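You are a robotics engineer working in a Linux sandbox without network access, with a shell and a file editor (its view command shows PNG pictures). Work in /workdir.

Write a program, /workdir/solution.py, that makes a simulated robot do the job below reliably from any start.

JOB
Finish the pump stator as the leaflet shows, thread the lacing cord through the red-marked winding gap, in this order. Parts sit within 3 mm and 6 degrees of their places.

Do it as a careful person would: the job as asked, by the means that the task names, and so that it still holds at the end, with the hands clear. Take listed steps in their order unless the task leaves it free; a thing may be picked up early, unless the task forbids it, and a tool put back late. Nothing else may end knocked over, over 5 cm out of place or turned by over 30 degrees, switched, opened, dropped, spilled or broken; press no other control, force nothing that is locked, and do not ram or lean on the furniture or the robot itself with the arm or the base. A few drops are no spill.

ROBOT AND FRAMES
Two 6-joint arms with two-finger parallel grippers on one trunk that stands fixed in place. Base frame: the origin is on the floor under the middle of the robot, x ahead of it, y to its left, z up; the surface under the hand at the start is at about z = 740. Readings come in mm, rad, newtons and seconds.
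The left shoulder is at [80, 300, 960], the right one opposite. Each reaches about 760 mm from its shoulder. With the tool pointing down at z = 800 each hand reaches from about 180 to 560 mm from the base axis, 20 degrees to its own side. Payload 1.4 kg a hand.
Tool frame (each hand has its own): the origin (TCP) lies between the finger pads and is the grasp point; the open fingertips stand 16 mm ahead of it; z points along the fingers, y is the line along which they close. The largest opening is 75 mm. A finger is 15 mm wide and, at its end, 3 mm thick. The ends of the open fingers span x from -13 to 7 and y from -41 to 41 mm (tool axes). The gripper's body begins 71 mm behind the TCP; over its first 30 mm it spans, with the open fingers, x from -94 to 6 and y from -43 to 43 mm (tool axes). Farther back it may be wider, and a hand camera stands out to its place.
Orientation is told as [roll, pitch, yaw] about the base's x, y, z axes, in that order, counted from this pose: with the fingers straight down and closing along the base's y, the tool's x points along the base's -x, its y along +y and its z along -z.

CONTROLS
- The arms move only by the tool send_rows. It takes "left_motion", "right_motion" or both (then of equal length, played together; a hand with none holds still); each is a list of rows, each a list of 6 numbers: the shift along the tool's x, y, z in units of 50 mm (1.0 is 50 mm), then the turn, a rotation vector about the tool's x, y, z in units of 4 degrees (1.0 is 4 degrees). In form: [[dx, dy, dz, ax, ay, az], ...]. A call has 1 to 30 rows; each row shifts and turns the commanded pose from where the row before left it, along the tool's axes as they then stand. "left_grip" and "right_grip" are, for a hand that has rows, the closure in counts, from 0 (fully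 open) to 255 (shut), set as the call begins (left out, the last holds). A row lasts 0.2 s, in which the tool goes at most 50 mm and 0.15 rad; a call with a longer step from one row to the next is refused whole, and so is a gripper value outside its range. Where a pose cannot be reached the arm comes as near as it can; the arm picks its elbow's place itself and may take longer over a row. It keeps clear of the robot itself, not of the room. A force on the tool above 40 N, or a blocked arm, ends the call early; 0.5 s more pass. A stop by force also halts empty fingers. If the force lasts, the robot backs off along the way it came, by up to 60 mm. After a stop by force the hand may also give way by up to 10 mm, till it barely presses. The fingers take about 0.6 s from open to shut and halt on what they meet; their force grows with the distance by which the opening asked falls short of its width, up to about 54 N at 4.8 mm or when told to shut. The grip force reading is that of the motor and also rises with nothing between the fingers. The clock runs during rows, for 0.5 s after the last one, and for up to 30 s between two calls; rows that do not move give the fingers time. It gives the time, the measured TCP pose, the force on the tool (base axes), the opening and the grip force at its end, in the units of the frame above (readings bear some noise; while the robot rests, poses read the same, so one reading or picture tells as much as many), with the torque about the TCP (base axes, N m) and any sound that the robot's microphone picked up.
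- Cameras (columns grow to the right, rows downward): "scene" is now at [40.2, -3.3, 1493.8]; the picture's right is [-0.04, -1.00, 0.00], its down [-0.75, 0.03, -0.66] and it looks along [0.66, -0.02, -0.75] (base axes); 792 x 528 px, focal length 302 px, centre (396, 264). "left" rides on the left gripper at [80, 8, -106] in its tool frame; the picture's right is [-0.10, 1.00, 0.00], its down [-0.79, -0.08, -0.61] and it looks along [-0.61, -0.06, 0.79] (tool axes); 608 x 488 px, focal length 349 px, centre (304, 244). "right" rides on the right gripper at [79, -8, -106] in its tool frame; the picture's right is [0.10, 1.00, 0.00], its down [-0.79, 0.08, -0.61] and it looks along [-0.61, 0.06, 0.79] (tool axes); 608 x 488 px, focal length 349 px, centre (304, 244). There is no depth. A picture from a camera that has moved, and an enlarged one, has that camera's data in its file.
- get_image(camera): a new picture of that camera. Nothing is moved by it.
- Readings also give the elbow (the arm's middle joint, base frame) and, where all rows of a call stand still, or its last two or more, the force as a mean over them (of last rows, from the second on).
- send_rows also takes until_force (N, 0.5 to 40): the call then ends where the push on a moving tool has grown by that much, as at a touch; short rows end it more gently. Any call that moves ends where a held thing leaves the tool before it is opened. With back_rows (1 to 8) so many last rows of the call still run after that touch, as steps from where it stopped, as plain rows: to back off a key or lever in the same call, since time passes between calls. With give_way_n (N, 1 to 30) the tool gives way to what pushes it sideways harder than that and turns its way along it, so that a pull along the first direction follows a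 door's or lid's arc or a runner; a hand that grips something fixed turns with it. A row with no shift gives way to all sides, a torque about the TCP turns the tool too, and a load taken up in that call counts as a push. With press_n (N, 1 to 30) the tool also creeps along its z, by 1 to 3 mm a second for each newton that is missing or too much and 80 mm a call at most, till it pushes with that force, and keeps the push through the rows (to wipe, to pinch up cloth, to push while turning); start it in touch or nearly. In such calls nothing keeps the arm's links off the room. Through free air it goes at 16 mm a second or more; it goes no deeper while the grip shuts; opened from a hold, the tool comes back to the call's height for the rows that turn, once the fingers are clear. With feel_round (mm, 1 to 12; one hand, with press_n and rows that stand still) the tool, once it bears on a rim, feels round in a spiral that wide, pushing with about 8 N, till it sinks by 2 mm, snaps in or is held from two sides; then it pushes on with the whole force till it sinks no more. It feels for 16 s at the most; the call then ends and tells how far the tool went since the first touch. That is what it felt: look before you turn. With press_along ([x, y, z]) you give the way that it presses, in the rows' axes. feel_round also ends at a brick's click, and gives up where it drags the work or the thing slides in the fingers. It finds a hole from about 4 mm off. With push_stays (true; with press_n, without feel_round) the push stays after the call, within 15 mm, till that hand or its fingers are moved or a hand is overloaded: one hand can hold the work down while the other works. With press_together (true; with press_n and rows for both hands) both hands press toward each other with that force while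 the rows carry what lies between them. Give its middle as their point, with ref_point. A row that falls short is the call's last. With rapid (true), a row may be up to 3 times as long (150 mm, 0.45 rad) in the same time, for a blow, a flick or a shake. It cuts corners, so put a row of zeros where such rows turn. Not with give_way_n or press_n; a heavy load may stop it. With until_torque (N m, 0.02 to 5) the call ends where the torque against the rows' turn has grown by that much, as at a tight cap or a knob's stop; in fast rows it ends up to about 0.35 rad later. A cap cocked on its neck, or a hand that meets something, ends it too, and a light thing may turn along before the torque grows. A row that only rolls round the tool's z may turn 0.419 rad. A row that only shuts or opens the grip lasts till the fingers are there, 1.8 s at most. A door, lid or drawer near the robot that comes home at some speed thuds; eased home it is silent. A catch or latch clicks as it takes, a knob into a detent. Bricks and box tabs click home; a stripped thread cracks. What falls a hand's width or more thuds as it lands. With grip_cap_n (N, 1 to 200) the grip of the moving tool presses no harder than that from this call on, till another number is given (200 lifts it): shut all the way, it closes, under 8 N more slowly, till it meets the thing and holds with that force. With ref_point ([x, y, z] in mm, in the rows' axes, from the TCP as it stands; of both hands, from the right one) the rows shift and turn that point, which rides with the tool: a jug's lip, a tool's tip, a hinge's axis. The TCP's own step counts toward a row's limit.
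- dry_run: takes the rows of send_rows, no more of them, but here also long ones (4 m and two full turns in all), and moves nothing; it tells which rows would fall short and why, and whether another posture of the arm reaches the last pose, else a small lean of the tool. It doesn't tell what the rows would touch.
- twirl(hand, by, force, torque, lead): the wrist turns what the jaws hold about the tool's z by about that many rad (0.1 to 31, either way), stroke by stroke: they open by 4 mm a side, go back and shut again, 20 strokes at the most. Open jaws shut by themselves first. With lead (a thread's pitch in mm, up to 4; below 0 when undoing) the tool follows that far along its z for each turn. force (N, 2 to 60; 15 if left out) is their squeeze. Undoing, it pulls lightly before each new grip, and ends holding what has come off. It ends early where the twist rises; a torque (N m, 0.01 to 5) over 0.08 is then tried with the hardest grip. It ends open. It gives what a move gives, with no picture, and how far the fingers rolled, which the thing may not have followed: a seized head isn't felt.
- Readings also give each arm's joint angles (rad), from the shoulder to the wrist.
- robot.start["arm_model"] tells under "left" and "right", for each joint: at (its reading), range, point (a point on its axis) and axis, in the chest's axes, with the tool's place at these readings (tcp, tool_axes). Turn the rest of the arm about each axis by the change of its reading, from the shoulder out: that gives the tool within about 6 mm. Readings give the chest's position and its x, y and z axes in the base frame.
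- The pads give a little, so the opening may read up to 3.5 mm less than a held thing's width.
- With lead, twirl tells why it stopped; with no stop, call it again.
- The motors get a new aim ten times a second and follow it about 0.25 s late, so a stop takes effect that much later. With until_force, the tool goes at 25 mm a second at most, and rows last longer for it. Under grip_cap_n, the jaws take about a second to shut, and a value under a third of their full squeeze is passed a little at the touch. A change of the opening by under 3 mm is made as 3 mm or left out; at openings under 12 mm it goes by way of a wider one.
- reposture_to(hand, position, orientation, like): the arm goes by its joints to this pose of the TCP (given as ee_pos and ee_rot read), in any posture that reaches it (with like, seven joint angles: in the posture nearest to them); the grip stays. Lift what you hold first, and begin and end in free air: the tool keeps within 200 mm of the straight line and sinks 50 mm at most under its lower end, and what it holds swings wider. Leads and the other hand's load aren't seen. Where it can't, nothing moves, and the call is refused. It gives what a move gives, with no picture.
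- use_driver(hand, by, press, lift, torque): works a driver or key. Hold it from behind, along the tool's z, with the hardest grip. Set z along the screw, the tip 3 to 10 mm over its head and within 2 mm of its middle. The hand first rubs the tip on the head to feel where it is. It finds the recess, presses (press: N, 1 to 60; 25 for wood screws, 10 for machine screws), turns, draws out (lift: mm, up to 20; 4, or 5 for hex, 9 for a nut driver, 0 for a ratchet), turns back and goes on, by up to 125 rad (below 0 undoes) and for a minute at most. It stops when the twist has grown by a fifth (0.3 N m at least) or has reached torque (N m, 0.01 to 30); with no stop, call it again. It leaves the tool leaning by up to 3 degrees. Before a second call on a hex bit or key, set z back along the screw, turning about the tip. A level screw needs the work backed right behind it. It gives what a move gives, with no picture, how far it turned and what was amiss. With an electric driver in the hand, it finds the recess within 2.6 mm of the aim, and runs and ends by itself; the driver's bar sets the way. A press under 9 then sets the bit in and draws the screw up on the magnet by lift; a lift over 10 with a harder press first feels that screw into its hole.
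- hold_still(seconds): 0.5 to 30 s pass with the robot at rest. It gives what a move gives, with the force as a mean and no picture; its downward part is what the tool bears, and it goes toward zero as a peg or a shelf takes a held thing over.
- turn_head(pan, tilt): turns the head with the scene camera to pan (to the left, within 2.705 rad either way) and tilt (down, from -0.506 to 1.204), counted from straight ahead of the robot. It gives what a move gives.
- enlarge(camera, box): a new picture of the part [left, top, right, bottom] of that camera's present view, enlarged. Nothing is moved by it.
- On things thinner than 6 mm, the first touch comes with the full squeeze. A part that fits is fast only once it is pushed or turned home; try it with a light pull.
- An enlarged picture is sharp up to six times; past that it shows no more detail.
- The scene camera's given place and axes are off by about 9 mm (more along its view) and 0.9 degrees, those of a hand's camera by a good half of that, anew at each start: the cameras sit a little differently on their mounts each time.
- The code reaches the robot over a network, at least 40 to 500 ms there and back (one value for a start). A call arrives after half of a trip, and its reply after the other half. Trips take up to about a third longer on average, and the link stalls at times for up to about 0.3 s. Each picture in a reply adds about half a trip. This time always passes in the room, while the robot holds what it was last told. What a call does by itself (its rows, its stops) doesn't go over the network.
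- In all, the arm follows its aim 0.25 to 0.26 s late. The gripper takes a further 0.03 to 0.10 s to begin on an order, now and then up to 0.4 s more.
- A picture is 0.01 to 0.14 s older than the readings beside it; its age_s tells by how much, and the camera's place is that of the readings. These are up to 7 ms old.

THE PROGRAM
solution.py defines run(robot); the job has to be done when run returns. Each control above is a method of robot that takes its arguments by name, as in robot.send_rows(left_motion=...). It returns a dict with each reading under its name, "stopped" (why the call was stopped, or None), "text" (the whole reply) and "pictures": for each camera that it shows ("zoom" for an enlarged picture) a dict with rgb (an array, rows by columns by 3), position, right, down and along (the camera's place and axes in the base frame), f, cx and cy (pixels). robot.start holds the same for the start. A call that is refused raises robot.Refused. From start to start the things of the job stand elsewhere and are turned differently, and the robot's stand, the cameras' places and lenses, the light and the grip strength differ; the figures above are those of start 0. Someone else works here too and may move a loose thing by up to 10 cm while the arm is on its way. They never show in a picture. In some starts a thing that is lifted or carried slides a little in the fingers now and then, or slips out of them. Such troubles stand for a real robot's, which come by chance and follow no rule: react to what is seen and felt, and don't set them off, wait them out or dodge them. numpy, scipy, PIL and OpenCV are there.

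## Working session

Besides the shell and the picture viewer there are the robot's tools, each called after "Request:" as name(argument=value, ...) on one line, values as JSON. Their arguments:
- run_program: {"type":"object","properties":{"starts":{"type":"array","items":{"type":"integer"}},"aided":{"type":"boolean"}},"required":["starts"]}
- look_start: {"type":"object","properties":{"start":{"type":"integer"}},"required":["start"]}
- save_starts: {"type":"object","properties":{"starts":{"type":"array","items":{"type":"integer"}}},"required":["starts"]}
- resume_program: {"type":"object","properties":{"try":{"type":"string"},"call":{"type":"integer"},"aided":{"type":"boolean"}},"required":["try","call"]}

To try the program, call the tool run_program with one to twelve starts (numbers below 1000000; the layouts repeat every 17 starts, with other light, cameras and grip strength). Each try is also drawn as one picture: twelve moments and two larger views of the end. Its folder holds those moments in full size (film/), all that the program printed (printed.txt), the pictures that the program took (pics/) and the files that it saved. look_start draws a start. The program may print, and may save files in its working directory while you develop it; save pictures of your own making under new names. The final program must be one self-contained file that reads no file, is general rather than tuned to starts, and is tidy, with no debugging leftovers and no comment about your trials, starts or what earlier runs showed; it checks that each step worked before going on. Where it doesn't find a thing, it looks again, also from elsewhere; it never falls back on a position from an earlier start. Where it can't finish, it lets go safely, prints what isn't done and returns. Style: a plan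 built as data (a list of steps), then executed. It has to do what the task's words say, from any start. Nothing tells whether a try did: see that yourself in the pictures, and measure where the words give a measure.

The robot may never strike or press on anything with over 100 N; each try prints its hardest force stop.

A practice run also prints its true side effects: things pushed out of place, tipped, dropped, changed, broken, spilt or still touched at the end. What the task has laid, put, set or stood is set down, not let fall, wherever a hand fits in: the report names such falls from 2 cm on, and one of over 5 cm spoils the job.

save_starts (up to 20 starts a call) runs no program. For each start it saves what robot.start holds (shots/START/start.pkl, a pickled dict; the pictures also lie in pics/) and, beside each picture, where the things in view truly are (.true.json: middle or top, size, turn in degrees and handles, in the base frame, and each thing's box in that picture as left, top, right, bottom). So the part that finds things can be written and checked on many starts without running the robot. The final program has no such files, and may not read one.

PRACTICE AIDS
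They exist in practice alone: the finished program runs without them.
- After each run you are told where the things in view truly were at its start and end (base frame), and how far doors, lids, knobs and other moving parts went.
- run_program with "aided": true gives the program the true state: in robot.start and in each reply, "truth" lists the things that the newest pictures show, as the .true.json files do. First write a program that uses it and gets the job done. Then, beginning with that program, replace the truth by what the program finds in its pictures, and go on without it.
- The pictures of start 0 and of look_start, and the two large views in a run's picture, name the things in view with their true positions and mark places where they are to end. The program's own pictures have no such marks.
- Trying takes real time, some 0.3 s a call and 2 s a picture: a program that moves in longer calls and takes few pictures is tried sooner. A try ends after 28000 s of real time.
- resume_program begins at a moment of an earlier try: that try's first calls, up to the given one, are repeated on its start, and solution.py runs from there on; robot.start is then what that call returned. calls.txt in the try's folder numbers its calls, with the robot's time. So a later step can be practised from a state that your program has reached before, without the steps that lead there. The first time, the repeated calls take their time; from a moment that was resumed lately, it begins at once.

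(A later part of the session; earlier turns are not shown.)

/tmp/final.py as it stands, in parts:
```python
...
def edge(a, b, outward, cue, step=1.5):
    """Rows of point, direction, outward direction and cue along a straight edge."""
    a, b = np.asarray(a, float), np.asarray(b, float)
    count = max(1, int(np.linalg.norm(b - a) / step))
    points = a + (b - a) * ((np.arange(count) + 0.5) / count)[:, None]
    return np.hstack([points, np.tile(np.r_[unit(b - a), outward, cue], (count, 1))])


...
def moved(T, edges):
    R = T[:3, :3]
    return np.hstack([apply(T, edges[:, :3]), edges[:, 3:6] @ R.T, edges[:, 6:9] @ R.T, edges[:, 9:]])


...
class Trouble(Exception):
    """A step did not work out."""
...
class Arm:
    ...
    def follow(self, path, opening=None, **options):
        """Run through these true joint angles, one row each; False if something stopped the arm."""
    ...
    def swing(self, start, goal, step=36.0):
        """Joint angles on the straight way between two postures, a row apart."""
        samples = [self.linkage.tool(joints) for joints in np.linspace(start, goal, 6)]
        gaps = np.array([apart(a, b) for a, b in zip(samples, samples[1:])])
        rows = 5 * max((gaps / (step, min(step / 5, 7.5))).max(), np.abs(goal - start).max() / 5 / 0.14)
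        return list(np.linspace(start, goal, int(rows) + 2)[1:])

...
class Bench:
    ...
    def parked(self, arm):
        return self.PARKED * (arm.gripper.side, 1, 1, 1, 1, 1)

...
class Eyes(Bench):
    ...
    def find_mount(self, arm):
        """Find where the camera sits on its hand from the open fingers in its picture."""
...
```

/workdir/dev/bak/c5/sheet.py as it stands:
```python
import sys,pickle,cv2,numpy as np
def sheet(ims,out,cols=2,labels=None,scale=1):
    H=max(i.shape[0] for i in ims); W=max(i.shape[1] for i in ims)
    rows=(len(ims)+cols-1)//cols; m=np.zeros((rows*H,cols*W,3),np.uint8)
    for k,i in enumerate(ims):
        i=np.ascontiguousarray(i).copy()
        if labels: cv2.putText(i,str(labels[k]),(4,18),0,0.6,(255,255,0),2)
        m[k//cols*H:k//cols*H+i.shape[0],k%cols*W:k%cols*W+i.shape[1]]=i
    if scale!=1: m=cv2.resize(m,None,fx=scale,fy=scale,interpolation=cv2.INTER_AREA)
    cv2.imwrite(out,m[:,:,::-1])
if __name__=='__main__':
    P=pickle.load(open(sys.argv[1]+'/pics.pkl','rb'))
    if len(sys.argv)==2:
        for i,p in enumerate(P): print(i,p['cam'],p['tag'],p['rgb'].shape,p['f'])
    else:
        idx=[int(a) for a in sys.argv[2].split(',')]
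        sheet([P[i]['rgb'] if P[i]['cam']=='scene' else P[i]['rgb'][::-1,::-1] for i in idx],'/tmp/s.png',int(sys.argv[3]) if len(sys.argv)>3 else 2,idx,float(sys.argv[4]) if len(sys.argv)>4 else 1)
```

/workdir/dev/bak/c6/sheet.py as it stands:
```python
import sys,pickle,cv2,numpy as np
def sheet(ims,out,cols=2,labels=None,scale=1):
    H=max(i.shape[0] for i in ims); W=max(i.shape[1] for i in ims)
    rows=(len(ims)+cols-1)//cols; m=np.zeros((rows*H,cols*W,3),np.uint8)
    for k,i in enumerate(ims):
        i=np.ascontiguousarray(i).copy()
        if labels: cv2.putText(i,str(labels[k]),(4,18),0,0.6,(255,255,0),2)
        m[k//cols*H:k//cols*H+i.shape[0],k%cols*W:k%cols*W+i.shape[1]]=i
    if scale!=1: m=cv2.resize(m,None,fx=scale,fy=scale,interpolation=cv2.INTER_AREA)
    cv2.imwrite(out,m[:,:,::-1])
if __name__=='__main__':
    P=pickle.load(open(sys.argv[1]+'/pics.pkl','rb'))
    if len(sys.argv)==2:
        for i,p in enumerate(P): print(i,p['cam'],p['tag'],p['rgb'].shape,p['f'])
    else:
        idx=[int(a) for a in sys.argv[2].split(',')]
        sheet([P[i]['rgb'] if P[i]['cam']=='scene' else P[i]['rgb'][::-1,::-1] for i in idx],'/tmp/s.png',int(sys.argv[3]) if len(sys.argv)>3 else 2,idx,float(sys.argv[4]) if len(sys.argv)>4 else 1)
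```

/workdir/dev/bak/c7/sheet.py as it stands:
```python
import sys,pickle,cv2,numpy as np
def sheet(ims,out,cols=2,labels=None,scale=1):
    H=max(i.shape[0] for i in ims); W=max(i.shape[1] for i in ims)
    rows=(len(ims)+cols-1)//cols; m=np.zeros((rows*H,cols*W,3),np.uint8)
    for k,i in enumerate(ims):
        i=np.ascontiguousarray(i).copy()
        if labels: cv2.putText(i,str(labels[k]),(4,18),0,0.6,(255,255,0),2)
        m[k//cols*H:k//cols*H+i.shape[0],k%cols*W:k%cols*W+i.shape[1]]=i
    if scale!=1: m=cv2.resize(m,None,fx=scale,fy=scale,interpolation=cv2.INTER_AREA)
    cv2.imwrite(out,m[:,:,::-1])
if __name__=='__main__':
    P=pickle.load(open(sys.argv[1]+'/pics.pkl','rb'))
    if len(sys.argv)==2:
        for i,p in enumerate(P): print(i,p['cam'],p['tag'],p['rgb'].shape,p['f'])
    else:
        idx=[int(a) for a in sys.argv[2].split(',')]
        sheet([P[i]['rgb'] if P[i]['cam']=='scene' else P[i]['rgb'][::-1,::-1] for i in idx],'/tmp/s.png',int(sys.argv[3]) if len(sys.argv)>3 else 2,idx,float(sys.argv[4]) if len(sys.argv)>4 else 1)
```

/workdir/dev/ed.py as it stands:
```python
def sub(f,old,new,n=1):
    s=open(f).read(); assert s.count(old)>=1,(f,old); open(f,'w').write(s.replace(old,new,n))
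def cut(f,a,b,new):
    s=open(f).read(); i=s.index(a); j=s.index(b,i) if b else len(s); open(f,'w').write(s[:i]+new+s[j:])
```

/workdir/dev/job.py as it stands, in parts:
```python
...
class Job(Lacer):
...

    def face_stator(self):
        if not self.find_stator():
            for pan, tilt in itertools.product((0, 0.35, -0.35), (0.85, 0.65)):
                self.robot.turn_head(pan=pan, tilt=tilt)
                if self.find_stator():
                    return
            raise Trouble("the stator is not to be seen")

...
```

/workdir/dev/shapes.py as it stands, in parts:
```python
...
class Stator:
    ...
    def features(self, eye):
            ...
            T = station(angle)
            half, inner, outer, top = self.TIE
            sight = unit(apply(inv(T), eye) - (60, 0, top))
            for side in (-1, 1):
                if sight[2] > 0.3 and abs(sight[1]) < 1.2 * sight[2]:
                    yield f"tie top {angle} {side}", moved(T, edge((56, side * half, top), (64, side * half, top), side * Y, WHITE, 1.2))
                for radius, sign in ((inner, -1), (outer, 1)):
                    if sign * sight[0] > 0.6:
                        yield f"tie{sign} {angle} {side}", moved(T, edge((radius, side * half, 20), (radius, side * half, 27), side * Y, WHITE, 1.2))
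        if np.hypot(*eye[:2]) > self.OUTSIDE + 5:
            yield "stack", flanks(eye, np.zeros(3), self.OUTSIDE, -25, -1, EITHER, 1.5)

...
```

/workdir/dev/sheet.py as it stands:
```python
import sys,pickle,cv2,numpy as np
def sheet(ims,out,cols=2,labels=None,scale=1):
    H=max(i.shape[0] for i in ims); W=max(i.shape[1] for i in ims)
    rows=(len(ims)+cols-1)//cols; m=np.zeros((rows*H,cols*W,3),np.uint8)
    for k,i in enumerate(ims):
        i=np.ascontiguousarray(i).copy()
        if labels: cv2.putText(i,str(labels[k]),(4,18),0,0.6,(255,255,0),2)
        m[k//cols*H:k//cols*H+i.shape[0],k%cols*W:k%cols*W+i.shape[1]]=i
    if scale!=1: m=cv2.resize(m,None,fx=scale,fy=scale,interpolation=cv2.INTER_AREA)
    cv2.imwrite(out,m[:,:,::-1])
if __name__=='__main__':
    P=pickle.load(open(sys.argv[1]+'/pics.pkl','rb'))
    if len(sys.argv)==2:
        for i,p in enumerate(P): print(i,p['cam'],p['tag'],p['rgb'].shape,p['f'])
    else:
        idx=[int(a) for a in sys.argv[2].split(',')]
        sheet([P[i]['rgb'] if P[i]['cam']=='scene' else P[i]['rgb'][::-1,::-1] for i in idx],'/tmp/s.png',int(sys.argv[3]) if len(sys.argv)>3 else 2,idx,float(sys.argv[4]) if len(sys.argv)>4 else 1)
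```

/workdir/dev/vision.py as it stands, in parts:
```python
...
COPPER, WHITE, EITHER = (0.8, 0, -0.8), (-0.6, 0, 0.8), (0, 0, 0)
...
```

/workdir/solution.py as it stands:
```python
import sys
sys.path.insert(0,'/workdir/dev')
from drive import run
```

```bash
cd /workdir/dev; cat eyes.py; cat drive.py; sed -n '/^class Separator/,$p' shapes.py
```

```text
from bench import *

# ---------------------------------------------------------------- looking


class Eyes(Bench):
    AREA = np.array([(-125, 0, BENCH), (235, 560, 50)])

    def photo(self, arm, point, span):
        """A picture that covers span mm round the point, from an arm's camera or (None) the head's."""
        T, (f, size) = (arm.camera, arm.lens) if arm else (self.head, self.head_lens)
        local = apply(inv(T), point)
        half = size / 2 / np.clip(size[1] * local[2] / (span * f), 1, 6)
        middle = np.clip(size / 2 + f * local[:2] / max(local[2], 1), half, size - half)
        box = [float(value) for value in (*(middle - half), *(middle + half))]
        view = View(self.robot.enlarge(camera=arm.name if arm else "scene", box=box)["pictures"]["zoom"], T)
        view.arm = arm
        return view

    def screen(self, view, target):
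        """Tell the view what may stand in front of the target."""
        view.screens = [self.solid_for(view.arm, view.T, target)]
        return view

    def solid_for(self, watcher, camera, target, other=None):
        """What may hide the target from an arm's camera, with the other arm as it stands or in the posture given."""
        def solid(points):
            inside = np.zeros(len(points), bool)
            if target is not self.stator:
                near = (np.abs(points) < 96).all(1)
                inside[near] = self.stator.solid(points[near]) | (self.stator.lead_distance(points[near]) < 0.7)
            boxes = [(part.T, part.middle, part.half + 1.5) for part in self.parts if part is not target and not part.lost]
            for T, middle, half in boxes + [(HERE, *box) for box in self.boxes]:
                if np.linalg.norm(apply(T, middle) - points[0]) < 200:
                    inside |= (np.abs(apply(inv(T), points) - middle) < half).all(1)
            for arm in self.arms:
                if arm is watcher:
                    local = apply(arm.mount @ inv(camera), points)
                    near = (np.abs(local - (-40, 0, -35)) < (55, 65, 56)).all(1)
                    inside[near] |= arm.gripper.distance(local[near], arm.opening) < 0.8
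                else:
                    inside |= arm.distance(points, arm.joints if other is None else other, arm.opening) < 2.5
            return inside
        return solid

    def sight_stator(self, view, tries=1):
        """Set a hand camera's picture right by the stator in it, and learn from that. Gives the fit's covariance."""
        arm = view.arm
        doubt = np.diag(spread(1.5, 0.3) ** 2)
        if not arm.trimmed:
            doubt = 3 * doubt + 2 * self.calibration.doubt(arm, np.zeros(3))
        fit = locate(self.stator, [self.screen(view, self.stator)], HERE, doubt, tries)
        log("stator", arm.name, fit.share, fit.count, twist_to(HERE, fit.T), view=view, items=[(self.stator, fit.T)])
        if fit.count < 20 or fit.share < np.interp(fit.count, (20, 60, 120), (0.8, 0.5, 0.4)):
            return None
        seen = inv(view.T) @ fit.T
        if not arm.trimmed and fit.count > 60:
            self.calibration.learn(arm, seen, fit.covariance)
        arm.trim(inv(arm.camera @ seen))
        view.T = arm.camera
        return fit.covariance

    def vantages(self, arm, point, elevations, distances, count=8000):
        """Camera poses and their joint angles, drawn at random, that show the point clear of the arm's own fingers."""
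        def draw(*spans):
            return self.chance.uniform(*np.transpose(spans), (count, len(spans)))

        looks = Rotation.from_euler("ZYZ", draw((-180, 180), np.add(elevations, 90), (-180, 180)), degrees=True)
        cameras = np.tile(HERE, (count, 1, 1))
        cameras[:, :3, :3] = (looks * Rotation.from_euler("XY", draw((-22, -17), (-22, 22)), degrees=True)).as_matrix()
        cameras[:, :3, 3] = point - looks.apply(Z) * draw(distances)
        cameras = cameras[arm.spare(cameras @ inv(arm.mount)) > 12]
        return cameras, arm.joints_for(cameras @ inv(arm.mount))

    def shown(self, arm, camera, points, target, other=None):
        """The share of the points that this arm's camera would see from there."""
        local = apply(inv(camera), points)
        framed = (np.abs(local[:, :2]) < local[:, 2:] * arm.lens[1] / arm.lens[0] / 2.2).all(1)
        return (framed & ~hidden(points, camera[:3, 3], self.solid_for(arm, camera, target, other))).mean()

    @staticmethod
    def nearness(arm):
        return lambda sights, postures: np.abs(postures - arm.joints).max(1)

    def vantage(self, arm, points, target, cost, elevations, distances, others=(), stay=False):
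        """A cheap posture that shows the points and keeps clear of the other arm in these postures."""
        cameras, postures = self.vantages(arm, points.mean(0), elevations, distances)
        if stay and np.linalg.norm(points.mean(0) - arm.camera[:3, 3]) < distances[1] + 30:
            cameras, postures = np.r_[[arm.camera], cameras], np.r_[[arm.told + arm.offsets], postures]
        options = []
        for k in np.argsort(cost(unit(points.mean(0) - cameras[:, :3, 3]), postures))[:1500]:
            if all(self.elbow_room(arm, postures[k], other) > 35 for other in others) and self.clearance(arm, postures[k], 25) > 18:
                options.append((self.shown(arm, cameras[k], points, target, *others[:1]) - len(options) / 200, k))
                if options[-1][0] > 0.85 or len(options) > 40:
                    break
        if not options:
            log("no vantage", arm.name)
            raise Unreachable(f"the {arm.name} camera has no place to look from")
        log("vantage", arm.name, max(options)[0], len(options), cameras[max(options)[1]][:3, 3] - points.mean(0))
        return postures[max(options)[1]]

    def find_mount(self, arm):
        """Find where the camera sits on its hand from the open fingers in its picture."""
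        R = arm.mount[:3, :3]
        doubt = np.diag(spread(1, 0.5) ** 2)
        doubt[:3, :3] = R @ np.diag([5.0, 5.0, 9.0]) ** 2 @ R.T
        view = self.photo(arm, apply(arm.tool, (0, 0, -5)), 125)
        view.T = arm.mount
        fit = locate(Fingers(arm.opening), [view], HERE, doubt, 24, 5)
        log("mount", arm.name, fit.share, twist_to(HERE, fit.T), view=view, items=[(Fingers(arm.opening), fit.T)])
        if fit.share > 0.75:
            self.calibration.set_mount(arm, inv(fit.T) @ arm.mount, fit.covariance)
        return fit.share > 0.75

    def find_stator(self):
        """Find the copper ring in the head's picture, then the whole stator in an enlarged one."""
        picture = self.robot.get_image(camera="scene")["pictures"]["scene"]
        view = View(picture)
        self.head, self.head_lens = view.told, (view.f, view.size)
        grid = np.stack(np.meshgrid(np.arange(300, 800, 4.0), np.arange(-450, 450, 4.0), 740 - BENCH + 25), -1)[:, :, 0]
        radius = 4 * np.hypot(*np.meshgrid(np.arange(-25, 26), np.arange(-25, 26)))
        ring, beside = np.abs(radius - 60) < 9, (radius < 35) | (np.abs(radius - 89) < 9)
        copper = sample(view.log, view.project(grid)[0]) @ np.float32(COPPER)
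        score = cv2.filter2D(copper, -1, ring / ring.sum() - beside / beside.sum())
        peaks = np.argwhere(score == cv2.dilate(score, np.ones((25, 25), np.uint8)))
        for peak in sorted(map(tuple, peaks), key=lambda peak: -score[peak])[:2]:
            view = self.photo(None, grid[peak], 240)
            for yaw in (0, 0, 7, -7, 15, -15):
                guess = shift(grid[peak] - Z * 25) @ turn(Z, yaw)
                fit = locate(self.stator, [view], guess, np.r_[9, 9, 9, np.radians([1, 1, 2])], 20)
                log("scene", fit.share, fit.count, fit.T[:3, 3], view=view, items=[(self.stator, fit.T)])
                if fit.share > 0.55:
                    self.head = inv(fit.T) @ view.told
                    middle = view.at_height(view.project(fit.T[:3, 3])[0], 740 - BENCH)
                    self.calibration.move_base(inv(shift(middle) @ turn(Z, np.degrees(rotvec(fit.T[:3, :3])[2]) / 2)))
                    return True
        return False

    def calibrate(self, arm, sightings=4):
        """Look at the stator from several unlike postures to learn the arm's errors."""
        options = [joints for joints in self.vantages(arm, Z * 15, (38, 65), (210, 300))[1]
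                   if arm.linkage.tool(joints)[2, 3] > 135][:60]
        visited, good = [], 0
        for _ in range(sightings + 4):
            usable = [joints for joints in options if self.clearance(arm, joints) > 25]
            if visited:
                joints = max(usable, key=lambda joints: min(np.linalg.norm(joints - old) for old in visited))
            else:
                joints = min(usable, key=lambda joints: np.abs(joints[4:]).sum())
            visited.append(joints)
            self.travel(arm, joints, 0)
            good += self.sight_stator(self.photo(arm, Z * 15, 190 if good else 260), 30 if good < 3 else 10) is not None
            if good == sightings:
                return
        raise Trouble(f"the {arm.name} camera could not find the stator")

    def search(self, kind, view, poses, floor, keep):
        """Rated fits of this kind of part, posed like one of these but anywhere on the bench; nothing shows under floor."""
        shape, slopes, guesses = kind(HERE), slopes_of(view, kind.CUE), []
        view.screens = [lambda points: points[:, 2] < floor]
        for T, column in itertools.product(poses, np.linspace(0.1, 0.9, 5)):
            centre = apply(T, shape.middle)
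            middle = view.at_height(view.size * (column, 0.5), centre[2])
            here = shift(middle - centre) @ T
            edges = moved(here, shape.edges(apply(inv(here), view.T[:3, 3])))
            edges = edges[(edges[:, 2] > floor - 0.5) & (edges[:, 9:] == kind.CUE).all(1)]
            guesses += [(score, middle + way, shift(way) @ here) for score, way in scan(view, slopes, edges, middle, 4)
                        if score > 0.2 and (np.abs(middle + way - self.AREA[0]) < self.AREA[1]).all()]
        centres = np.reshape([centre for _, centre, _ in guesses], (-1, 3))
        behind = hidden(centres, view.T[:3, 3], lambda points: (np.hypot(points[:, 0], points[:, 1]) < 80) & (points[:, 2] < 35))
        rated = []
        for score, centre, T in sorted(itertools.compress(guesses, ~behind), key=lambda guess: -guess[0]):
            if len(rated) < keep and sum(np.linalg.norm(apply(fit.T, shape.middle) - centre) < 15 for _, fit in rated) < 4:
                fit = refine(shape, [view], T, np.r_[6, 6, 1.2, np.radians([1.5, 1.5, 5])], (5, 4, 3, 2))
                rated.append((score * fit.share, fit))
        return sorted(rated, key=lambda sighting: -sighting[0])

    def overviews(self, *rounds):
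        """Pictures of places on the bench; each round of places is shown by the head's camera and then by the hands'."""
        for places in rounds:
            points = [np.r_[place, BENCH + 15] for place in places]
            for arm in self.arms:
                if not arm.held:
                    self.park(arm)
            yield from (self.photo(None, point, 240) for point in points)
            for point in points:
                arm = min(self.arms, key=lambda arm: np.linalg.norm(arm.linkage.root[:3, 3] - point))
                with contextlib.suppress(Unreachable):
                    self.travel(arm, self.vantage(arm, point[None], None, self.nearness(arm), (55, 85), (280, 360)))
                    yield self.photo(arm, point, 240)

    def survey(self, wanted):
        """Find the parts that stand in their racks; wanted tells how many there are of each kind."""
        sightings, self.parts = {kind: [] for kind in wanted}, []
        places = [(x, y) for x in (-60, -230, 60) for y in (235, -230, -430, 430, 0)]
        for number, view in enumerate(self.overviews(places)):
            found, strictness = [], 1 if number < len(places) else 0.7
            for kind, count in wanted.items():
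                sightings[kind] += self.search(kind, view, [shift(0, 0, BENCH + kind.FOOT)], BENCH + kind.RACK, 24)
                log(kind.NAME, [(round(m, 2), fit.T[:3, 3].round()) for m, fit in sorted(sightings[kind], key=lambda s: -s[0])][:8])
                count += len(found)
                for merit, fit in sorted(sightings[kind], key=lambda sighting: -sighting[0]):
                    place = fit.T[:2, 3]
                    free = all(np.hypot(*(place - part.T[:2, 3])) > 20 for part in found)
                    if free and len(found) < count and merit > kind.SURE * strictness:
                        found.append(kind(fit.T, racked=True))
            if len(found) == sum(wanted.values()):
                break
        else:
            raise Trouble("not all parts are to be seen")
        self.parts = found
        self.racks = {family: [(np.r_[part.T[:2, 3], BENCH + part.RACK / 2], np.array([25, 28, part.RACK / 2]))
                               for part in found if isinstance(part, family)] for family in (Wedge, Separator, Sleeve)}
        first = max((middle * (1, 1, 0) for middle, _ in self.racks[Separator]), key=lambda place: place[1])
        self.racks[Separator] += [(first + middle + Z * BENCH, np.array(half)) for middle, half in Separator.RACK_END]

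    def sightings(self, part):
        """Poses in which a part may be lying, each with the camera that saw it, searching outward from where it was."""
        place = part.centre[:2]
        grid = sorted(itertools.product((-240, -90, 60), range(-400, 401, 200)), key=lambda each: np.linalg.norm(each - place))
        poses = [shift(Z * (BENCH + 6)) @ turn(Z, yaw) @ part.lying(roll) for yaw in range(0, 180, 6) for roll in part.ROLLS]
        tried = [other.centre for other in self.standing([part])]
        for view in self.overviews([place], grid[:6], grid[6:]):
            fits = self.search(type(part), view, poses, BENCH, 16)
            log("lying", part.NAME, [(round(m, 2), round(f.merit, 2), apply(f.T, part.middle).round(), f.T[:3, 2].round(2)) for m, f in fits[:4]],
                view=view, items=[(part, fit.T) for _, fit in fits[:1]])
            for rating, fit in fits:
                centre = apply(fit.T, part.middle)
                if rating > 0.2 and all(np.linalg.norm(centre - other) > 22 for other in tried):
                    tried.append(centre)
                    yield fit.T, view.T
"""development driver: runs job.plan with logging, checkpoints, step choice and resuming (see drive.json)"""
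import devlog,traceback,os,json,builtins,resource
builtins.traceback=traceback
from job import *
def run(robot):
    start=os.getcwd().split('start')[-1].split('_')[0]
    conf=json.load(open('/workdir/dev/drive.json')); conf={**conf.get('all',{}),**conf.get(start,{})}
    robot=devlog.Spy(robot); devlog.STATE['limit']=conf.get('limit',7000)
    try:
        if 'resume' in conf:
            job=devlog.restore(robot,*conf['resume'],Job)
        else:
            job=Job(robot); job.steps=plan(job); job.index=0
        if 'before' in conf: exec(conf['before'])
        while job.index<len(job.steps):
            step=job.steps[job.index]
            if job.index not in conf.get('skip',[]) and job.index<conf.get('stop',99):
                log('=====',job.index,step.name,'cpu',round(__import__('time').process_time()),'MB',resource.getrusage(resource.RUSAGE_SELF).ru_maxrss//1024)
                checkpoint(job,f'step {job.index}')
                trouble=job.attempt(step)
                if trouble:
                    log('GAVE UP',step.name,trouble); print('gave up',step.name,trouble)
                    job.give_up(trouble)
                    if job.index<5 or job.index>16 or conf.get('halt'): break
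            job.index+=1
        if 'after' in conf: exec(conf['after'])
        log('end',view=job.photo(None,np.array([-40,0,-20.]),260)); log_truth('ALL')
    except Exception:
        log(traceback.format_exc()); print('exception')
class Separator(Part):
    """A thin sheet, bent round a centre that lies on its -x."""

    NAME, CUE, HALF, LENGTH = "phase separator", (-1.0, 2.0, -1.0), (0.5, 17.0), 28.0
    FOOT, RACK, SHOWN = 12.0, 20.0, (20, 28)
    RADIUS, SPAN, TURNS, SURE = 60.0, 16.3, (0,), 0.3
    # Their rack goes on in a plate with the bodkin's two rests: middles, from the last separator, and half sizes.
    RACK_END = (((-1, 31, 10), (25, 7, 10)), ((-1, 82, 2), (14, 44, 2)), ((-1, 77, 7), (10, 3, 7)), ((-1, 117, 7), (10, 3, 7)))

    def __init__(self, T, racked=False):
        super().__init__(T, racked)
        self.spots = np.array([self.on_sheet(angle, z) for angle in np.linspace(-self.SPAN, self.SPAN, 9)
                               for z in np.linspace(0, self.LENGTH, 6)])
        joints = np.array([[self.on_sheet(angle, z, out) for z in (0, self.LENGTH) for out in (-self.HALF[0], self.HALF[0])]
                           for angle in np.linspace(-self.SPAN, self.SPAN, 6)])
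        self.pieces = np.concatenate([joints[:-1], joints[1:]], 1)

    def on_sheet(self, angle, z, out=0.0):
        return station(angle, self.RADIUS + out, z)[:3, 3] - X * self.RADIUS

    def spine(self, low, high):
        return self.spots[(self.spots[:, 2] >= low) & (self.spots[:, 2] <= high)]

    def edges(self, eye):
        return outline(self.pieces, eye, self.CUE)

    def distance(self, points):
        x, y, z = (points + X * self.RADIUS).T
        return box_distance(np.c_[np.hypot(x, y) - self.RADIUS, np.arctan2(y, x) * self.RADIUS, z], self.middle, self.half)


class Bodkin(Part):
    """Its point leads; the cord leaves its other end and reaches CORD mm from the knot on the stator."""

    NAME, CUE, HALF, LENGTH, CORD = "lacing bodkin", YELLOW, (1.5, 2.5), 58.0, 270.0
    SHOWN, ROLLS, EYE = (0, 15), (0, 90), 54.0
    LOOKALIKES = [flip @ turn(Z, roll) for flip in (HERE, shift(Z * LENGTH) @ turn(X, 180)) for roll in range(0, 360, 90)]
    CORNERS = np.vstack([level_ring((1.35, 0.15), 0.4), level_ring((1.35, 2.3), 8), level_ring((1.35, 2.3), 57.9)])

    @classmethod
    def symmetries(cls):
        return [turn(Z, angle) for angle in cls.TURNS]

    def twins(self):
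        return [self.T]

    @property
    def tail(self):
        return apply(self.T, Z * self.LENGTH)

    @property
    def width(self):
        """Its width as it lies, flat or on edge."""
        return 2 * self.HALF[int(abs(self.T[2, 0]) > 0.7)]

    def edges(self, eye):
        rows = [contour(self.CORNERS, eye, self.CUE, (1.5, 0.6)), flanks(eye, np.zeros(3), 0.95, 60, 63, WHITE, 0.5)]
        sight = unit(eye - self.middle)
        if (np.abs(sight[:2]) * self.HALF[::-1] > 0.55).all():
            crease = np.r_[np.sign(sight[:2]) * (1.35, 2.3), 0]
            rows.append(edge(crease + Z * 9, crease + Z * 56, crease, EITHER))
        if unit(eye - Z * self.EYE)[0] > 0.3:
            rows.append(moved(shift(self.HALF[0], 0, self.EYE) @ turn(Y, 90), arc(1.1, 0, (1, 0), (-0.8, -0.2, 0.6), 0.35)))
        return np.vstack(rows)

    def favour(self, view, T):
        """The white cord tells its tail from its point."""
        fan = np.array([[(x * k, y * k, 32 + k) for k in range(6)] for x in (-0.5, 0, 0.5) for y in (-0.5, 0, 0.5)])
        tail, point = (sample(view.log, view.project(apply(T, self.middle + fan * way))[0])[..., 2].mean(1).max() for way in (1, -1))
        return 0.3 * np.tanh(2 * (tail - point))


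class Rests:
    """The bodkin's two rests and their plate, given as boxes."""

    def __init__(self, boxes):
        self.boxes = boxes

    def edges(self, eye):
        rows = []
        for (middle, half), (along, i, j) in itertools.product(self.boxes, ((X, Y, Z), (Y, X, Z), (Z, X, Y))):
            for one, other in itertools.product((i, -i), (j, -j) if along is Z else (j,)):
                corner, way = middle + (half - 0.2) * (one + other), along * (half - 1)
                if max((eye - corner) @ one, (eye - corner) @ other) > 0:
                    rows.append(edge(corner - way, corner + way, one + other, EITHER, 1 + half[1] / 40))
        return np.vstack(rows)
```

```bash
cd /workdir/dev; cat ed.py; ./py - <<'E'
from ed import *
sub('shapes.py','''                        yield f"tie{sign} {angle} {side}", moved(T, edge((radius, side * half, 20), (radius, side * half, 27), side * Y, WHITE, 1.2))''','''                        yield f"tie{sign} {angle} {side}", moved(T, edge((radius, side * half, 20), (radius, side * half, 27), side * Y, WHITE, 1.2))''')
E
grep -n "features" *.py | grep -v "^e[0-9]"; sed -n '/def features/,/def box_edges/p' shapes.py | head -5; cat sm; cat lg; cat body.py
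```

```text
def sub(f,old,new,n=1):
    s=open(f).read(); assert s.count(old)>=1,(f,old); open(f,'w').write(s.replace(old,new,n))
def cut(f,a,b,new):
    s=open(f).read(); i=s.index(a); j=s.index(b,i) if b else len(s); open(f,'w').write(s[:i]+new+s[j:])
fing.py:7:    def features(s,eye):
fing.py:13:    def edges(s,eye): return np.vstack([e for _,e in s.features(eye)])
resid.py:7:        for name,rows in st.features(eye):
shapes.py:60:    def features(self, eye):
shapes.py:109:        rows = np.vstack([rows for _, rows in self.features(eye)])
    def features(self, eye):
        def facing(T, sign):
            return sign * apply(inv(T), eye)[0] > 0.3 * np.linalg.norm(eye[:2] - T[:2, 3])

        for angle in np.arange(0, 360, self.PITCH):
#!/bin/bash
# sm RUN: one line per run: step@time, first chain, troubles
grep -h "=====\|chain\|TROUBLE\|GAVE\|SLID\|nudged\|ENTRY" /workdir/runs/$1/log.txt | python3 -c "
import sys,re,itertools
out=[];first=False
for l in sys.stdin:
    w=l.split()
    if '=====' in l:
        if int(w[4])>4: out.append('| '+w[4]+' '+w[1]+' '+w[2])
        first=True
    elif 'chain' in l:
        if first: out.append(''.join(a[0]+b for a,b in re.findall(r\"'(\w+)', (\d+)\",l))); first=False
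    elif 'TROUBLE' in l: out.append('!'+'_'.join(x[:6] for x in l.split('Traceback')[0].split()[4:] if x!='the')[:30]); first=True
    elif 'SLID' in l: out.append('SW' if 'watcher' in l else 'S')
    elif 'nudged' in l: out.append('N')
    elif 'ENTRY' in l: out.append('e' if 'True' in l else 'e?')
print('$1',' '.join(k+(f'*{n}' if n>1 else '') for k,g in itertools.groupby(out) for n in [len(list(g))])[:${2:-900}])
"
#!/bin/bash
# lg RUN FROM_PATTERN [N] [WIDTH]: the log without the small moves
sed -n "/$2/,\$p" /workdir/runs/$1/log.txt | grep -v "  lead \|  sweep \|  settle \|^  \(File\|  \)\|^Traceback\|^ *$" | head -${3:-60} | cut -c1-${4:-170}
from shapes import *

# ---------------------------------------------------------------- the arm's build


class Linkage:
    """Joints: swing, shoulder, elbow, wrist pitch, wrist side, roll; all zero stands straight up."""

    LINKS = ((0, 0, 0), (20.0, 0, 0), (0, 0, 264.0), (0, 0, 252.2), (0, 0, 73.8), (0, 0, 0))
    AXES = (Z, Y, Y, Y, X, Z)
    TOOL = (43.5, 0, 166.7)
    LOW = np.array([-2.5, -1.5, 0.0, -1.29, -1.53, -2.05])
    HIGH = np.array([2.5, 2.05, 2.8, 1.77, 1.53, 2.05])
    TRUNK = 70.0

    def __init__(self, root):
        self.root = root

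    def frames(self, joints):
        T, frames = self.root, []
        for link, axis, angle in zip(self.LINKS, self.AXES, joints):
            T = T @ pose(rot(axis * angle), link)
            frames.append(T)
        return frames + [T @ shift(self.TOOL)]

    def tool(self, joints):
        return self.frames(joints)[-1]

    def solve(self, T):
        """The joint angles for tool poses, and how many mm the wrist could go farther out or nearer to the trunk."""
        upper, fore, last = (link[2] for link in self.LINKS[2:5])
        T = inv(self.root) @ T
        x, y, z = (T[..., :3, :] @ np.r_[np.negative(self.TOOL), 1]).T
        swing = np.arctan2(y, x)
        north, west, upward = (T[..., k, :3].T for k in range(3))
        forward, sideways = north * np.cos(swing) + west * np.sin(swing), west * np.cos(swing) - north * np.sin(swing)
        pitch = np.pi - np.arctan2(forward[2], -upward[2])
        side, roll = -np.arcsin(np.clip(sideways[2], -1, 1)), np.arctan2(sideways[0], sideways[1])
        ahead, up = np.hypot(x, y) - self.LINKS[1][0] - last * np.sin(pitch), z - last * np.cos(pitch)
        span = np.hypot(ahead, up)
        elbow = np.arccos(np.clip((span ** 2 - upper ** 2 - fore ** 2) / (2 * upper * fore), -1, 1))
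        shoulder = np.arctan2(ahead, up) - np.arctan2(fore * np.sin(elbow), upper + fore * np.cos(elbow))
        reach = np.minimum(upper + fore - span, np.minimum(x, x - last * np.sin(pitch) * np.cos(swing)) - self.TRUNK)
        return np.stack([swing, shoulder, elbow, pitch - shoulder - elbow, side, roll], -1), reach

    def spare(self, T, offsets=0.0):
        """What is left to the nearest limit, counting a degree of a joint as 2 mm of reach."""
        joints, reach = self.solve(T)
        below, above = joints - offsets - self.LOW, self.HIGH - joints + offsets
        return np.minimum(reach, 2 * np.degrees(np.minimum(np.delete(below, 2, -1).min(-1), above.min(-1))))


class Gripper:
    """The hand's shape in its tool frame."""

    FRONT, TIP, ROOT = 7.0, 16.0, -71.0
    BACK = ((-71, -47, -35, -19, -1, 16), (-88, -88, -64, -42, -24, -4.2))
    THICK = ((-71, -45, -40, -10.2, 16), (22, 22, 20.4, 7.9, 3.3))
    BODY = ((-44, 0, -79), (50, 43, 8))
    SHUT_TIP = level_ring((5.6, 3.3), 16) + X * 1.4
    MOTOR = ((-43.5, 0, -110), (-43.5, 0, -175), 31)

    def __init__(self, side):
        self.side = side
        self.camera = np.array([90, 8 * side, -120.0])
        self.stick = (self.camera * (0, 1, 1) - X * 15, self.camera, 6)
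        self.stored = {}

    def balls(self, opening):
        """Rows of centre and radius that cover its surface."""
        opening = round(opening)
        if opening not in self.stored:
            skin = []
            for z in np.r_[np.arange(self.TIP, -14, -2.0), np.arange(-14, self.ROOT, -3.0)]:
                back, thick = np.interp(z, *self.BACK), np.interp(z, *self.THICK)
                rim = [line((self.FRONT, 0, z), (self.FRONT, thick, z), 3),
                       line((self.FRONT, thick, z), (back, thick, z), 3 if z > -14 else 9),
                       line((back, thick, z), (back, 0, z), 4)]
                skin += [(np.vstack(rim) + Y * opening / 2) * (1, side, 1) for side in (-1, 1)]
            middle, half = np.array(self.BODY)
            corners = [middle + half * (x, y, 1) for x, y in ((1, 1), (1, -1), (-1, -1), (-1, 1), (1, 1))]
            skin += [line(a, b, 4) - Z * drop for a, b in zip(corners, corners[1:]) for drop in (0, 8, 16)]
            skin = np.vstack(skin)
            rods = [(line(a, b, radius / 2), radius) for a, b, radius in (self.MOTOR, self.stick)]
            rods.append((self.camera[None], 16))
            self.stored[opening] = np.vstack([np.c_[skin, np.zeros(len(skin))]]
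                                             + [np.c_[spots, np.full(len(spots), r)] for spots, r in rods])
        return self.stored[opening]

    def distance(self, points, opening):
        x, y, z = points.T
        beside = np.abs(y) - opening / 2
        finger = np.max([x - self.FRONT, (np.interp(z, *self.BACK) - x) * 0.65, -beside,
                         (beside - np.interp(z, *self.THICK)) * 0.92, z - self.TIP, self.ROOT - z], 0)
        return np.min([finger, box_distance(points, *self.BODY), rod_distance(points, *self.MOTOR),
                       rod_distance(points, *self.stick), np.linalg.norm(points - self.camera, axis=1) - 16], 0)


class Fingers:
    """The fingers' outline as their own camera sees it."""

    OUTER = ((7, 3.3, 16), (7, 7.86, -10.15), (7, 20.36, -40))
    INNER = ((7, 0, 16), (-4.15, 0, 16), (-24, 1.26, -1), (-42, 2.89, -19))

    def __init__(self, opening):
        rows = []
        for side in (-1, 1):
            for chain, outward in ((self.OUTER, Y * side), (self.INNER, Z - X / 2)):
                corners = (np.array(chain) + Y * opening / 2) * (1, side, 1)
                rows += [edge(a + unit(b - a), b - unit(b - a), outward, EITHER, 1.2)
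                         for a, b in zip(corners, corners[1:])]
        self.rows = np.vstack(rows)

    def edges(self, eye):
        return self.rows
```

```bash
cd /workdir/dev; ./py - <<'E'
import re
from ed import *
s=open('shapes.py').read()
i=s.index('    def features(self, eye):'); j=s.index('def box_edges')
blk=s[i:j]
blk=re.sub(r'yield f?"[^"]*", ','yield ',blk)
blk=blk.replace('rows = np.vstack([rows for _, rows in self.features(eye)])','rows = np.vstack(list(self.features(eye)))')
blk=blk.replace('''    def features(self, eye):
''','''    def features(self, eye):
        """The edges of teeth, wedges, leads, the red mark, ties and the stack that face the eye."""
''')
open('shapes.py','w').write(s[:i]+blk+s[j:])
cut('job.py','''        for arm in self.arms:
            found = self.find_mount(arm)''','''    def face_stator''','''        for arm in self.arms:
            found = self.find_mount(arm)
            arm.follow(arm.swing(arm.told, self.parked(arm)))
            for roll in (0, 0.5, -0.5, 1, -1):
                if not found:
                    rolled = self.parked(arm) + (0, 0, 0, 0, 0, roll)
                    arm.follow(arm.swing(arm.told, rolled) + [rolled] * 2)
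                    found = self.find_mount(arm)
            if not found:
                raise Trouble(f"the {arm.name} camera can't make out its fingers")

''')
E
sed -n '/def features/,/def box_edges/p' shapes.py; ./py build.py /workdir/solution.py | grep -v ^unused
```

```text
    def features(self, eye):
        """The edges of teeth, wedges, leads, the red mark, ties and the stack that face the eye."""
        def facing(T, sign):
            return sign * apply(inv(T), eye)[0] > 0.3 * np.linalg.norm(eye[:2] - T[:2, 3])

        for angle in np.arange(0, 360, self.PITCH):
            T, w = station(angle, self.BORE), self.TOOTH
            if facing(T, -1):
                yield moved(T, edge((0, 1 - w, 0), (0, w - 1, 0), Z, DARK, 1.2))
                for side in (-1, 1):
                    yield moved(T, edge((0, side * w, -1), (0, side * w, -25), side * Y, DIM, 2))
        for angle in self.wedged:
            T = station(angle, self.SLOT)
            yield moved(T, box_edges(apply(inv(T), eye), (1.5, 4.5), 2, self.WEDGE_TOP, RED, foot=False))
        for colour, angle in self.LEADS.items():
            centre = station(angle, self.LEAD)[:3, 3]
            cue = {"blue": BLUE, "yellow": (-1.0, 1.4, -0.3), "red": (0.4, -1.4, 1.0)}[colour]
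            yield flanks(eye, centre, self.COLLAR, self.COLLAR_TOP - 7, self.COLLAR_TOP - 1, cue, 0.7)
            yield flanks(eye, centre, self.WIRE, self.COLLAR_TOP + 3, self.LEAD_TOP - 2, EITHER, 2)
            away = unit(np.r_[centre[:2] - eye[:2], 0]) * np.sign(eye[2] - self.LEAD_TOP)
            top, across = centre + Z * self.LEAD_TOP + away * 0.8, np.cross(Z, away) * 0.5
            yield edge(top - across, top + across, Z + away, EITHER, 0.2)
        half, drop, start = self.MARK
        for radius, sign in ((self.OUTSIDE + 0.1, 1), (self.BORE - 0.1, -1)):
            T = station(self.GAP, radius)
            if facing(T, sign):
                for side in (-1, 1):
                    yield moved(T, edge((0, side * half, -1), (0, side * half, 1 - drop), side * Y, RED, 1))
                yield moved(T, edge((0, 1 - half, -drop), (0, half - 1, -drop), -Z, RED, 0.4))
        if eye[2] > 15:
            T = station(self.GAP)
            yield moved(T, edge((start, 1 - half, 0), (start, half - 1, 0), -X, RED, 0.6))
            for side in (-1, 1):
                yield moved(T, edge((start + 1, side * half, 0), (74, side * half, 0), side * Y, RED, 1))
            rim = arc(self.OUTSIDE, 0, (1, 0), EITHER, 3)
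            yield rim[(unit(eye - rim[:, :3]) * rim[:, 6:9]).sum(1) < 0]
        for angle in self.TIES:
            T = station(angle)
            half, inner, outer, top = self.TIE
            sight = unit(apply(inv(T), eye) - (60, 0, top))
            for side in (-1, 1):
                if sight[2] > 0.3 and abs(sight[1]) < 1.2 * sight[2]:
                    yield moved(T, edge((56, side * half, top), (64, side * half, top), side * Y, WHITE, 1.2))
                for radius, sign in ((inner, -1), (outer, 1)):
                    if sign * sight[0] > 0.6:
                        yield moved(T, edge((radius, side * half, 20), (radius, side * half, 27), side * Y, WHITE, 1.2))
        if np.hypot(*eye[:2]) > self.OUTSIDE + 5:
            yield flanks(eye, np.zeros(3), self.OUTSIDE, -25, -1, EITHER, 1.5)

    def edges(self, eye):
        rows = np.vstack(list(self.features(eye)))
        return rows[~hidden(rows[:, :3], eye, self.solid)]


def box_edges(eye, half, low, high, cue, foot=True, trim=0.8, step=1.5):
never used: []
self.? : []
long lines: [] lines 2447
```

Request:
run_program(starts=[121,127], aided=false)

```text
start 121: the program ran to its end; ended at 1275 s after 745 calls; force stops 0; side effects: none; picture: runs/027_start121/film.png
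truly, at the start (base frame, mm): slot wedge middle [496.0, 315.0, 779.0], turned -90.0 degrees; slot wedge middle [496.0, 279.0, 779.0], turned -90.0 degrees; slot wedge middle [496.0, 243.0, 779.0], turned -90.0 degrees; slot wedge middle [496.0, 207.0, 779.0], turned -90.0 degrees; slot wedge middle [496.0, 171.0, 779.0], turned -90.0 degrees; slot wedge middle [496.0, 135.0, 779.0], turned -90.0 degrees; phase separator middle [475.0, -250.0, 766.0], turned -90.0 degrees; phase separator middle [475.0, -298.0, 766.0], turned -90.0 degrees; phase separator middle [475.0, -346.0, 766.0], turned -90.0 degrees; red lead sleeve middle [475.0, -432.0, 782.0], turned -90.0 degrees; yellow lead sleeve middle [475.0, -469.0, 782.0], turned -90.0 degrees; blue lead sleeve middle [475.0, -395.0, 782.0], turned -90.0 degrees; lacing cord middle [453.0, -103.0, 772.0]; red-marked winding gap top [504.0, -46.0, 843.0], turned -45.0 degrees; lacing bodkin middle [481.0, -153.0, 755.0], turned -86.0 degrees; yellow patch lead middle [450.0, 499.0, 743.0]
truly, at the end (base frame, mm): slot wedge middle [569.0, -42.0, 813.0], turned -147.0 degrees; slot wedge middle [589.0, -14.0, 813.0], turned -101.0 degrees; slot wedge middle [582.0, -30.0, 813.0], turned -123.0 degrees; slot wedge middle [589.0, 4.0, 813.0], turned -78.0 degrees; slot wedge middle [582.0, 20.0, 813.0], turned -54.0 degrees; slot wedge middle [570.0, 32.0, 813.0], turned -34.0 degrees; phase separator middle [601.0, 17.0, 867.0], turned -68.0 degrees; phase separator middle [600.0, -29.0, 867.0], turned -115.0 degrees; phase separator middle [568.0, -59.0, 867.0], turned -157.0 degrees; red lead sleeve middle [571.0, 56.0, 896.0], turned -53.0 degrees; yellow lead sleeve middle [545.0, 61.0, 896.0], turned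 -30.0 degrees; blue lead sleeve middle [520.0, 55.0, 896.0], turned -52.0 degrees; lacing cord middle [467.0, -25.0, 820.0]; red-marked winding gap top [504.0, -46.0, 843.0], turned -45.0 degrees; yellow patch lead middle [450.0, 499.0, 743.0]; yellow plug middle [424.0, 610.0, 746.0], turned 0.0 degrees
The stator is finished and the cord is threaded.

start 127: the program ran to its end; ended at 1464 s after 765 calls; force stops 0; side effects: none; picture: runs/027_start127/film.png
truly, at the start (base frame, mm): slot wedge middle [546.0, 315.0, 779.0], turned -90.0 degrees; slot wedge middle [546.0, 279.0, 779.0], turned -90.0 degrees; slot wedge middle [546.0, 243.0, 779.0], turned -90.0 degrees; slot wedge middle [546.0, 207.0, 779.0], turned -90.0 degrees; slot wedge middle [546.0, 171.0, 779.0], turned -90.0 degrees; slot wedge middle [546.0, 135.0, 779.0], turned -90.0 degrees; phase separator middle [525.0, -250.0, 766.0], turned -90.0 degrees; phase separator middle [525.0, -298.0, 766.0], turned -90.0 degrees; phase separator middle [525.0, -346.0, 766.0], turned -90.0 degrees; red lead sleeve middle [525.0, -432.0, 782.0], turned -90.0 degrees; yellow lead sleeve middle [525.0, -469.0, 782.0], turned -90.0 degrees; blue lead sleeve middle [525.0, -395.0, 782.0], turned -90.0 degrees; lacing cord middle [501.0, -105.0, 772.0]; red-marked winding gap top [554.0, -46.0, 843.0], turned -45.0 degrees; yellow patch lead middle [500.0, 499.0, 743.0]; blue patch lead middle [600.0, 499.0, 743.0]
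truly, at the end (base frame, mm): slot wedge middle [639.0, -13.0, 813.0], turned -102.0 degrees; slot wedge middle [639.0, 3.0, 813.0], turned -79.0 degrees; slot wedge middle [632.0, -29.0, 813.0], turned -124.0 degrees; slot wedge middle [620.0, -42.0, 813.0], turned -145.0 degrees; slot wedge middle [632.0, 20.0, 813.0], turned -53.0 degrees; slot wedge middle [620.0, 32.0, 813.0], turned -35.0 degrees; phase separator middle [650.0, 16.0, 867.0], turned -68.0 degrees; phase separator middle [618.0, -59.0, 868.0], turned -158.0 degrees; phase separator middle [650.0, -27.0, 867.0], turned -113.0 degrees; red lead sleeve middle [620.0, 56.0, 896.0], turned -26.0 degrees; yellow lead sleeve middle [595.0, 61.0, 896.0], turned -30.0 degrees; blue lead sleeve middle [571.0, 56.0, 896.0], turned -56.0 degrees; lacing cord middle [525.0, -13.0, 824.0]; red-marked winding gap top [554.0, -46.0, 843.0], turned -45.0 degrees; yellow patch lead middle [500.0, 499.0, 743.0]; yellow plug middle [474.0, 610.0, 746.0], turned 0.0 degrees
The stator is finished and the cord is threaded.
```

```bash
cd /workdir/runs/027_start121; ls; ls film; cat /tmp/end.py; cd /workdir/dev; ./py /tmp/end.py 027_start121 027_start127
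```

```text
calls.txt
film
film.png
pics
printed.txt
solution.py
00_0s.png
01_36s.png
02_100s.png
03_142s.png
04_203s.png
05_285s.png
06_460s.png
07_634s.png
08_789s.png
09_924s.png
10_1147s.png
11_1275s.png
import sys,glob,cv2,devlog
from sheet import sheet
ims=[];names=[]
for run in sys.argv[1:]:
    k=int(sorted(glob.glob(f'/workdir/runs/{run}/ov/*.pkl'),key=lambda p:int(p.split('/')[-1][:-4]))[-1].split('/')[-1][:-4])
    im=devlog.load(run,k).rgb; ims.append(im[:, 100:700]); names.append(run)
sheet(ims,'/tmp/s.png',4,names,0.62)Traceback (most recent call last):
  File "/tmp/end.py", line 5, in <module>
    k=int(sorted(glob.glob(f'/workdir/runs/{run}/ov/*.pkl'),key=lambda p:int(p.split('/')[-1][:-4]))[-1].split('/')[-1][:-4])
          ~~~~~~~~~~~~~~~~~~~~~~~~~~~~~~~~~~~~~~~~~~~~~~~~~~~~~~~~~~~~~~~~~~~~~~~~~~~~~~~~~~~~~~~~~~^^^^
IndexError: list index out of range
```

View /tmp/s.png

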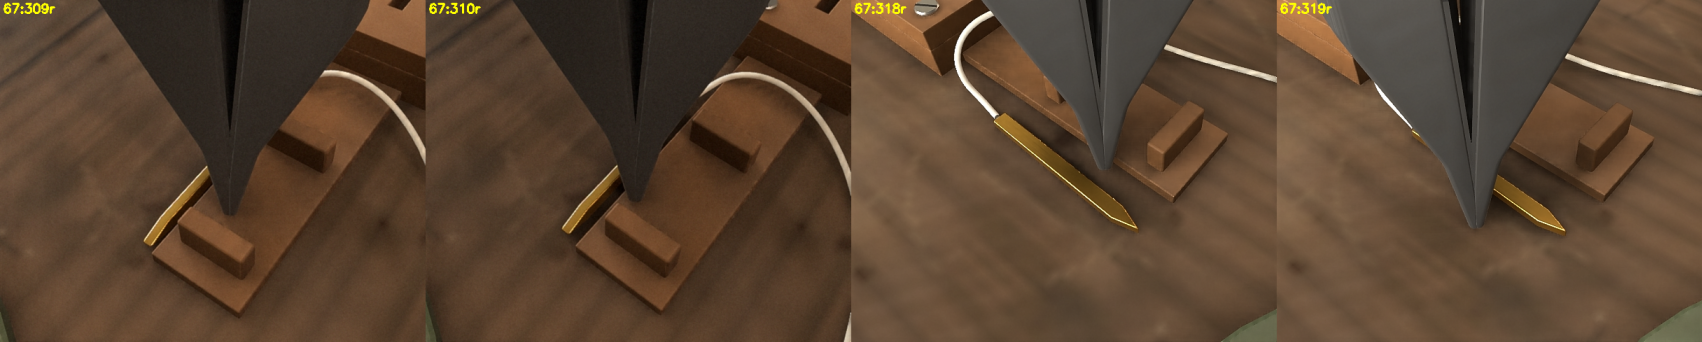

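View /workdir/runs/027_start121/film.png

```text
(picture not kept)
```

```bash
free -g; df -h /workdir | tail -1; du -sh /workdir/runs; cd /workdir/dev; cp ../solution.py /workdir/dev/bak/final_027.py; echo '{"all":{"limit":5400}}' > drive.json; printf "import sys\nsys.path.insert(0,'/workdir/dev')\nfrom drive import run\n" > ../solution.py; grep "=====" ../runs/025_*/log.txt | tail -1
```

```text
               total        used        free      shared  buff/cache   available
Mem:               3           0           2           0           1           3
Swap:              0           0           0
/dev/vda        252G   14G   69G  17% /
12G	/workdir/runs
../runs/025_start67/log.txt: 2526 c745 t1477 ===== 22 clearing the hands cpu 335 MB 160 
```

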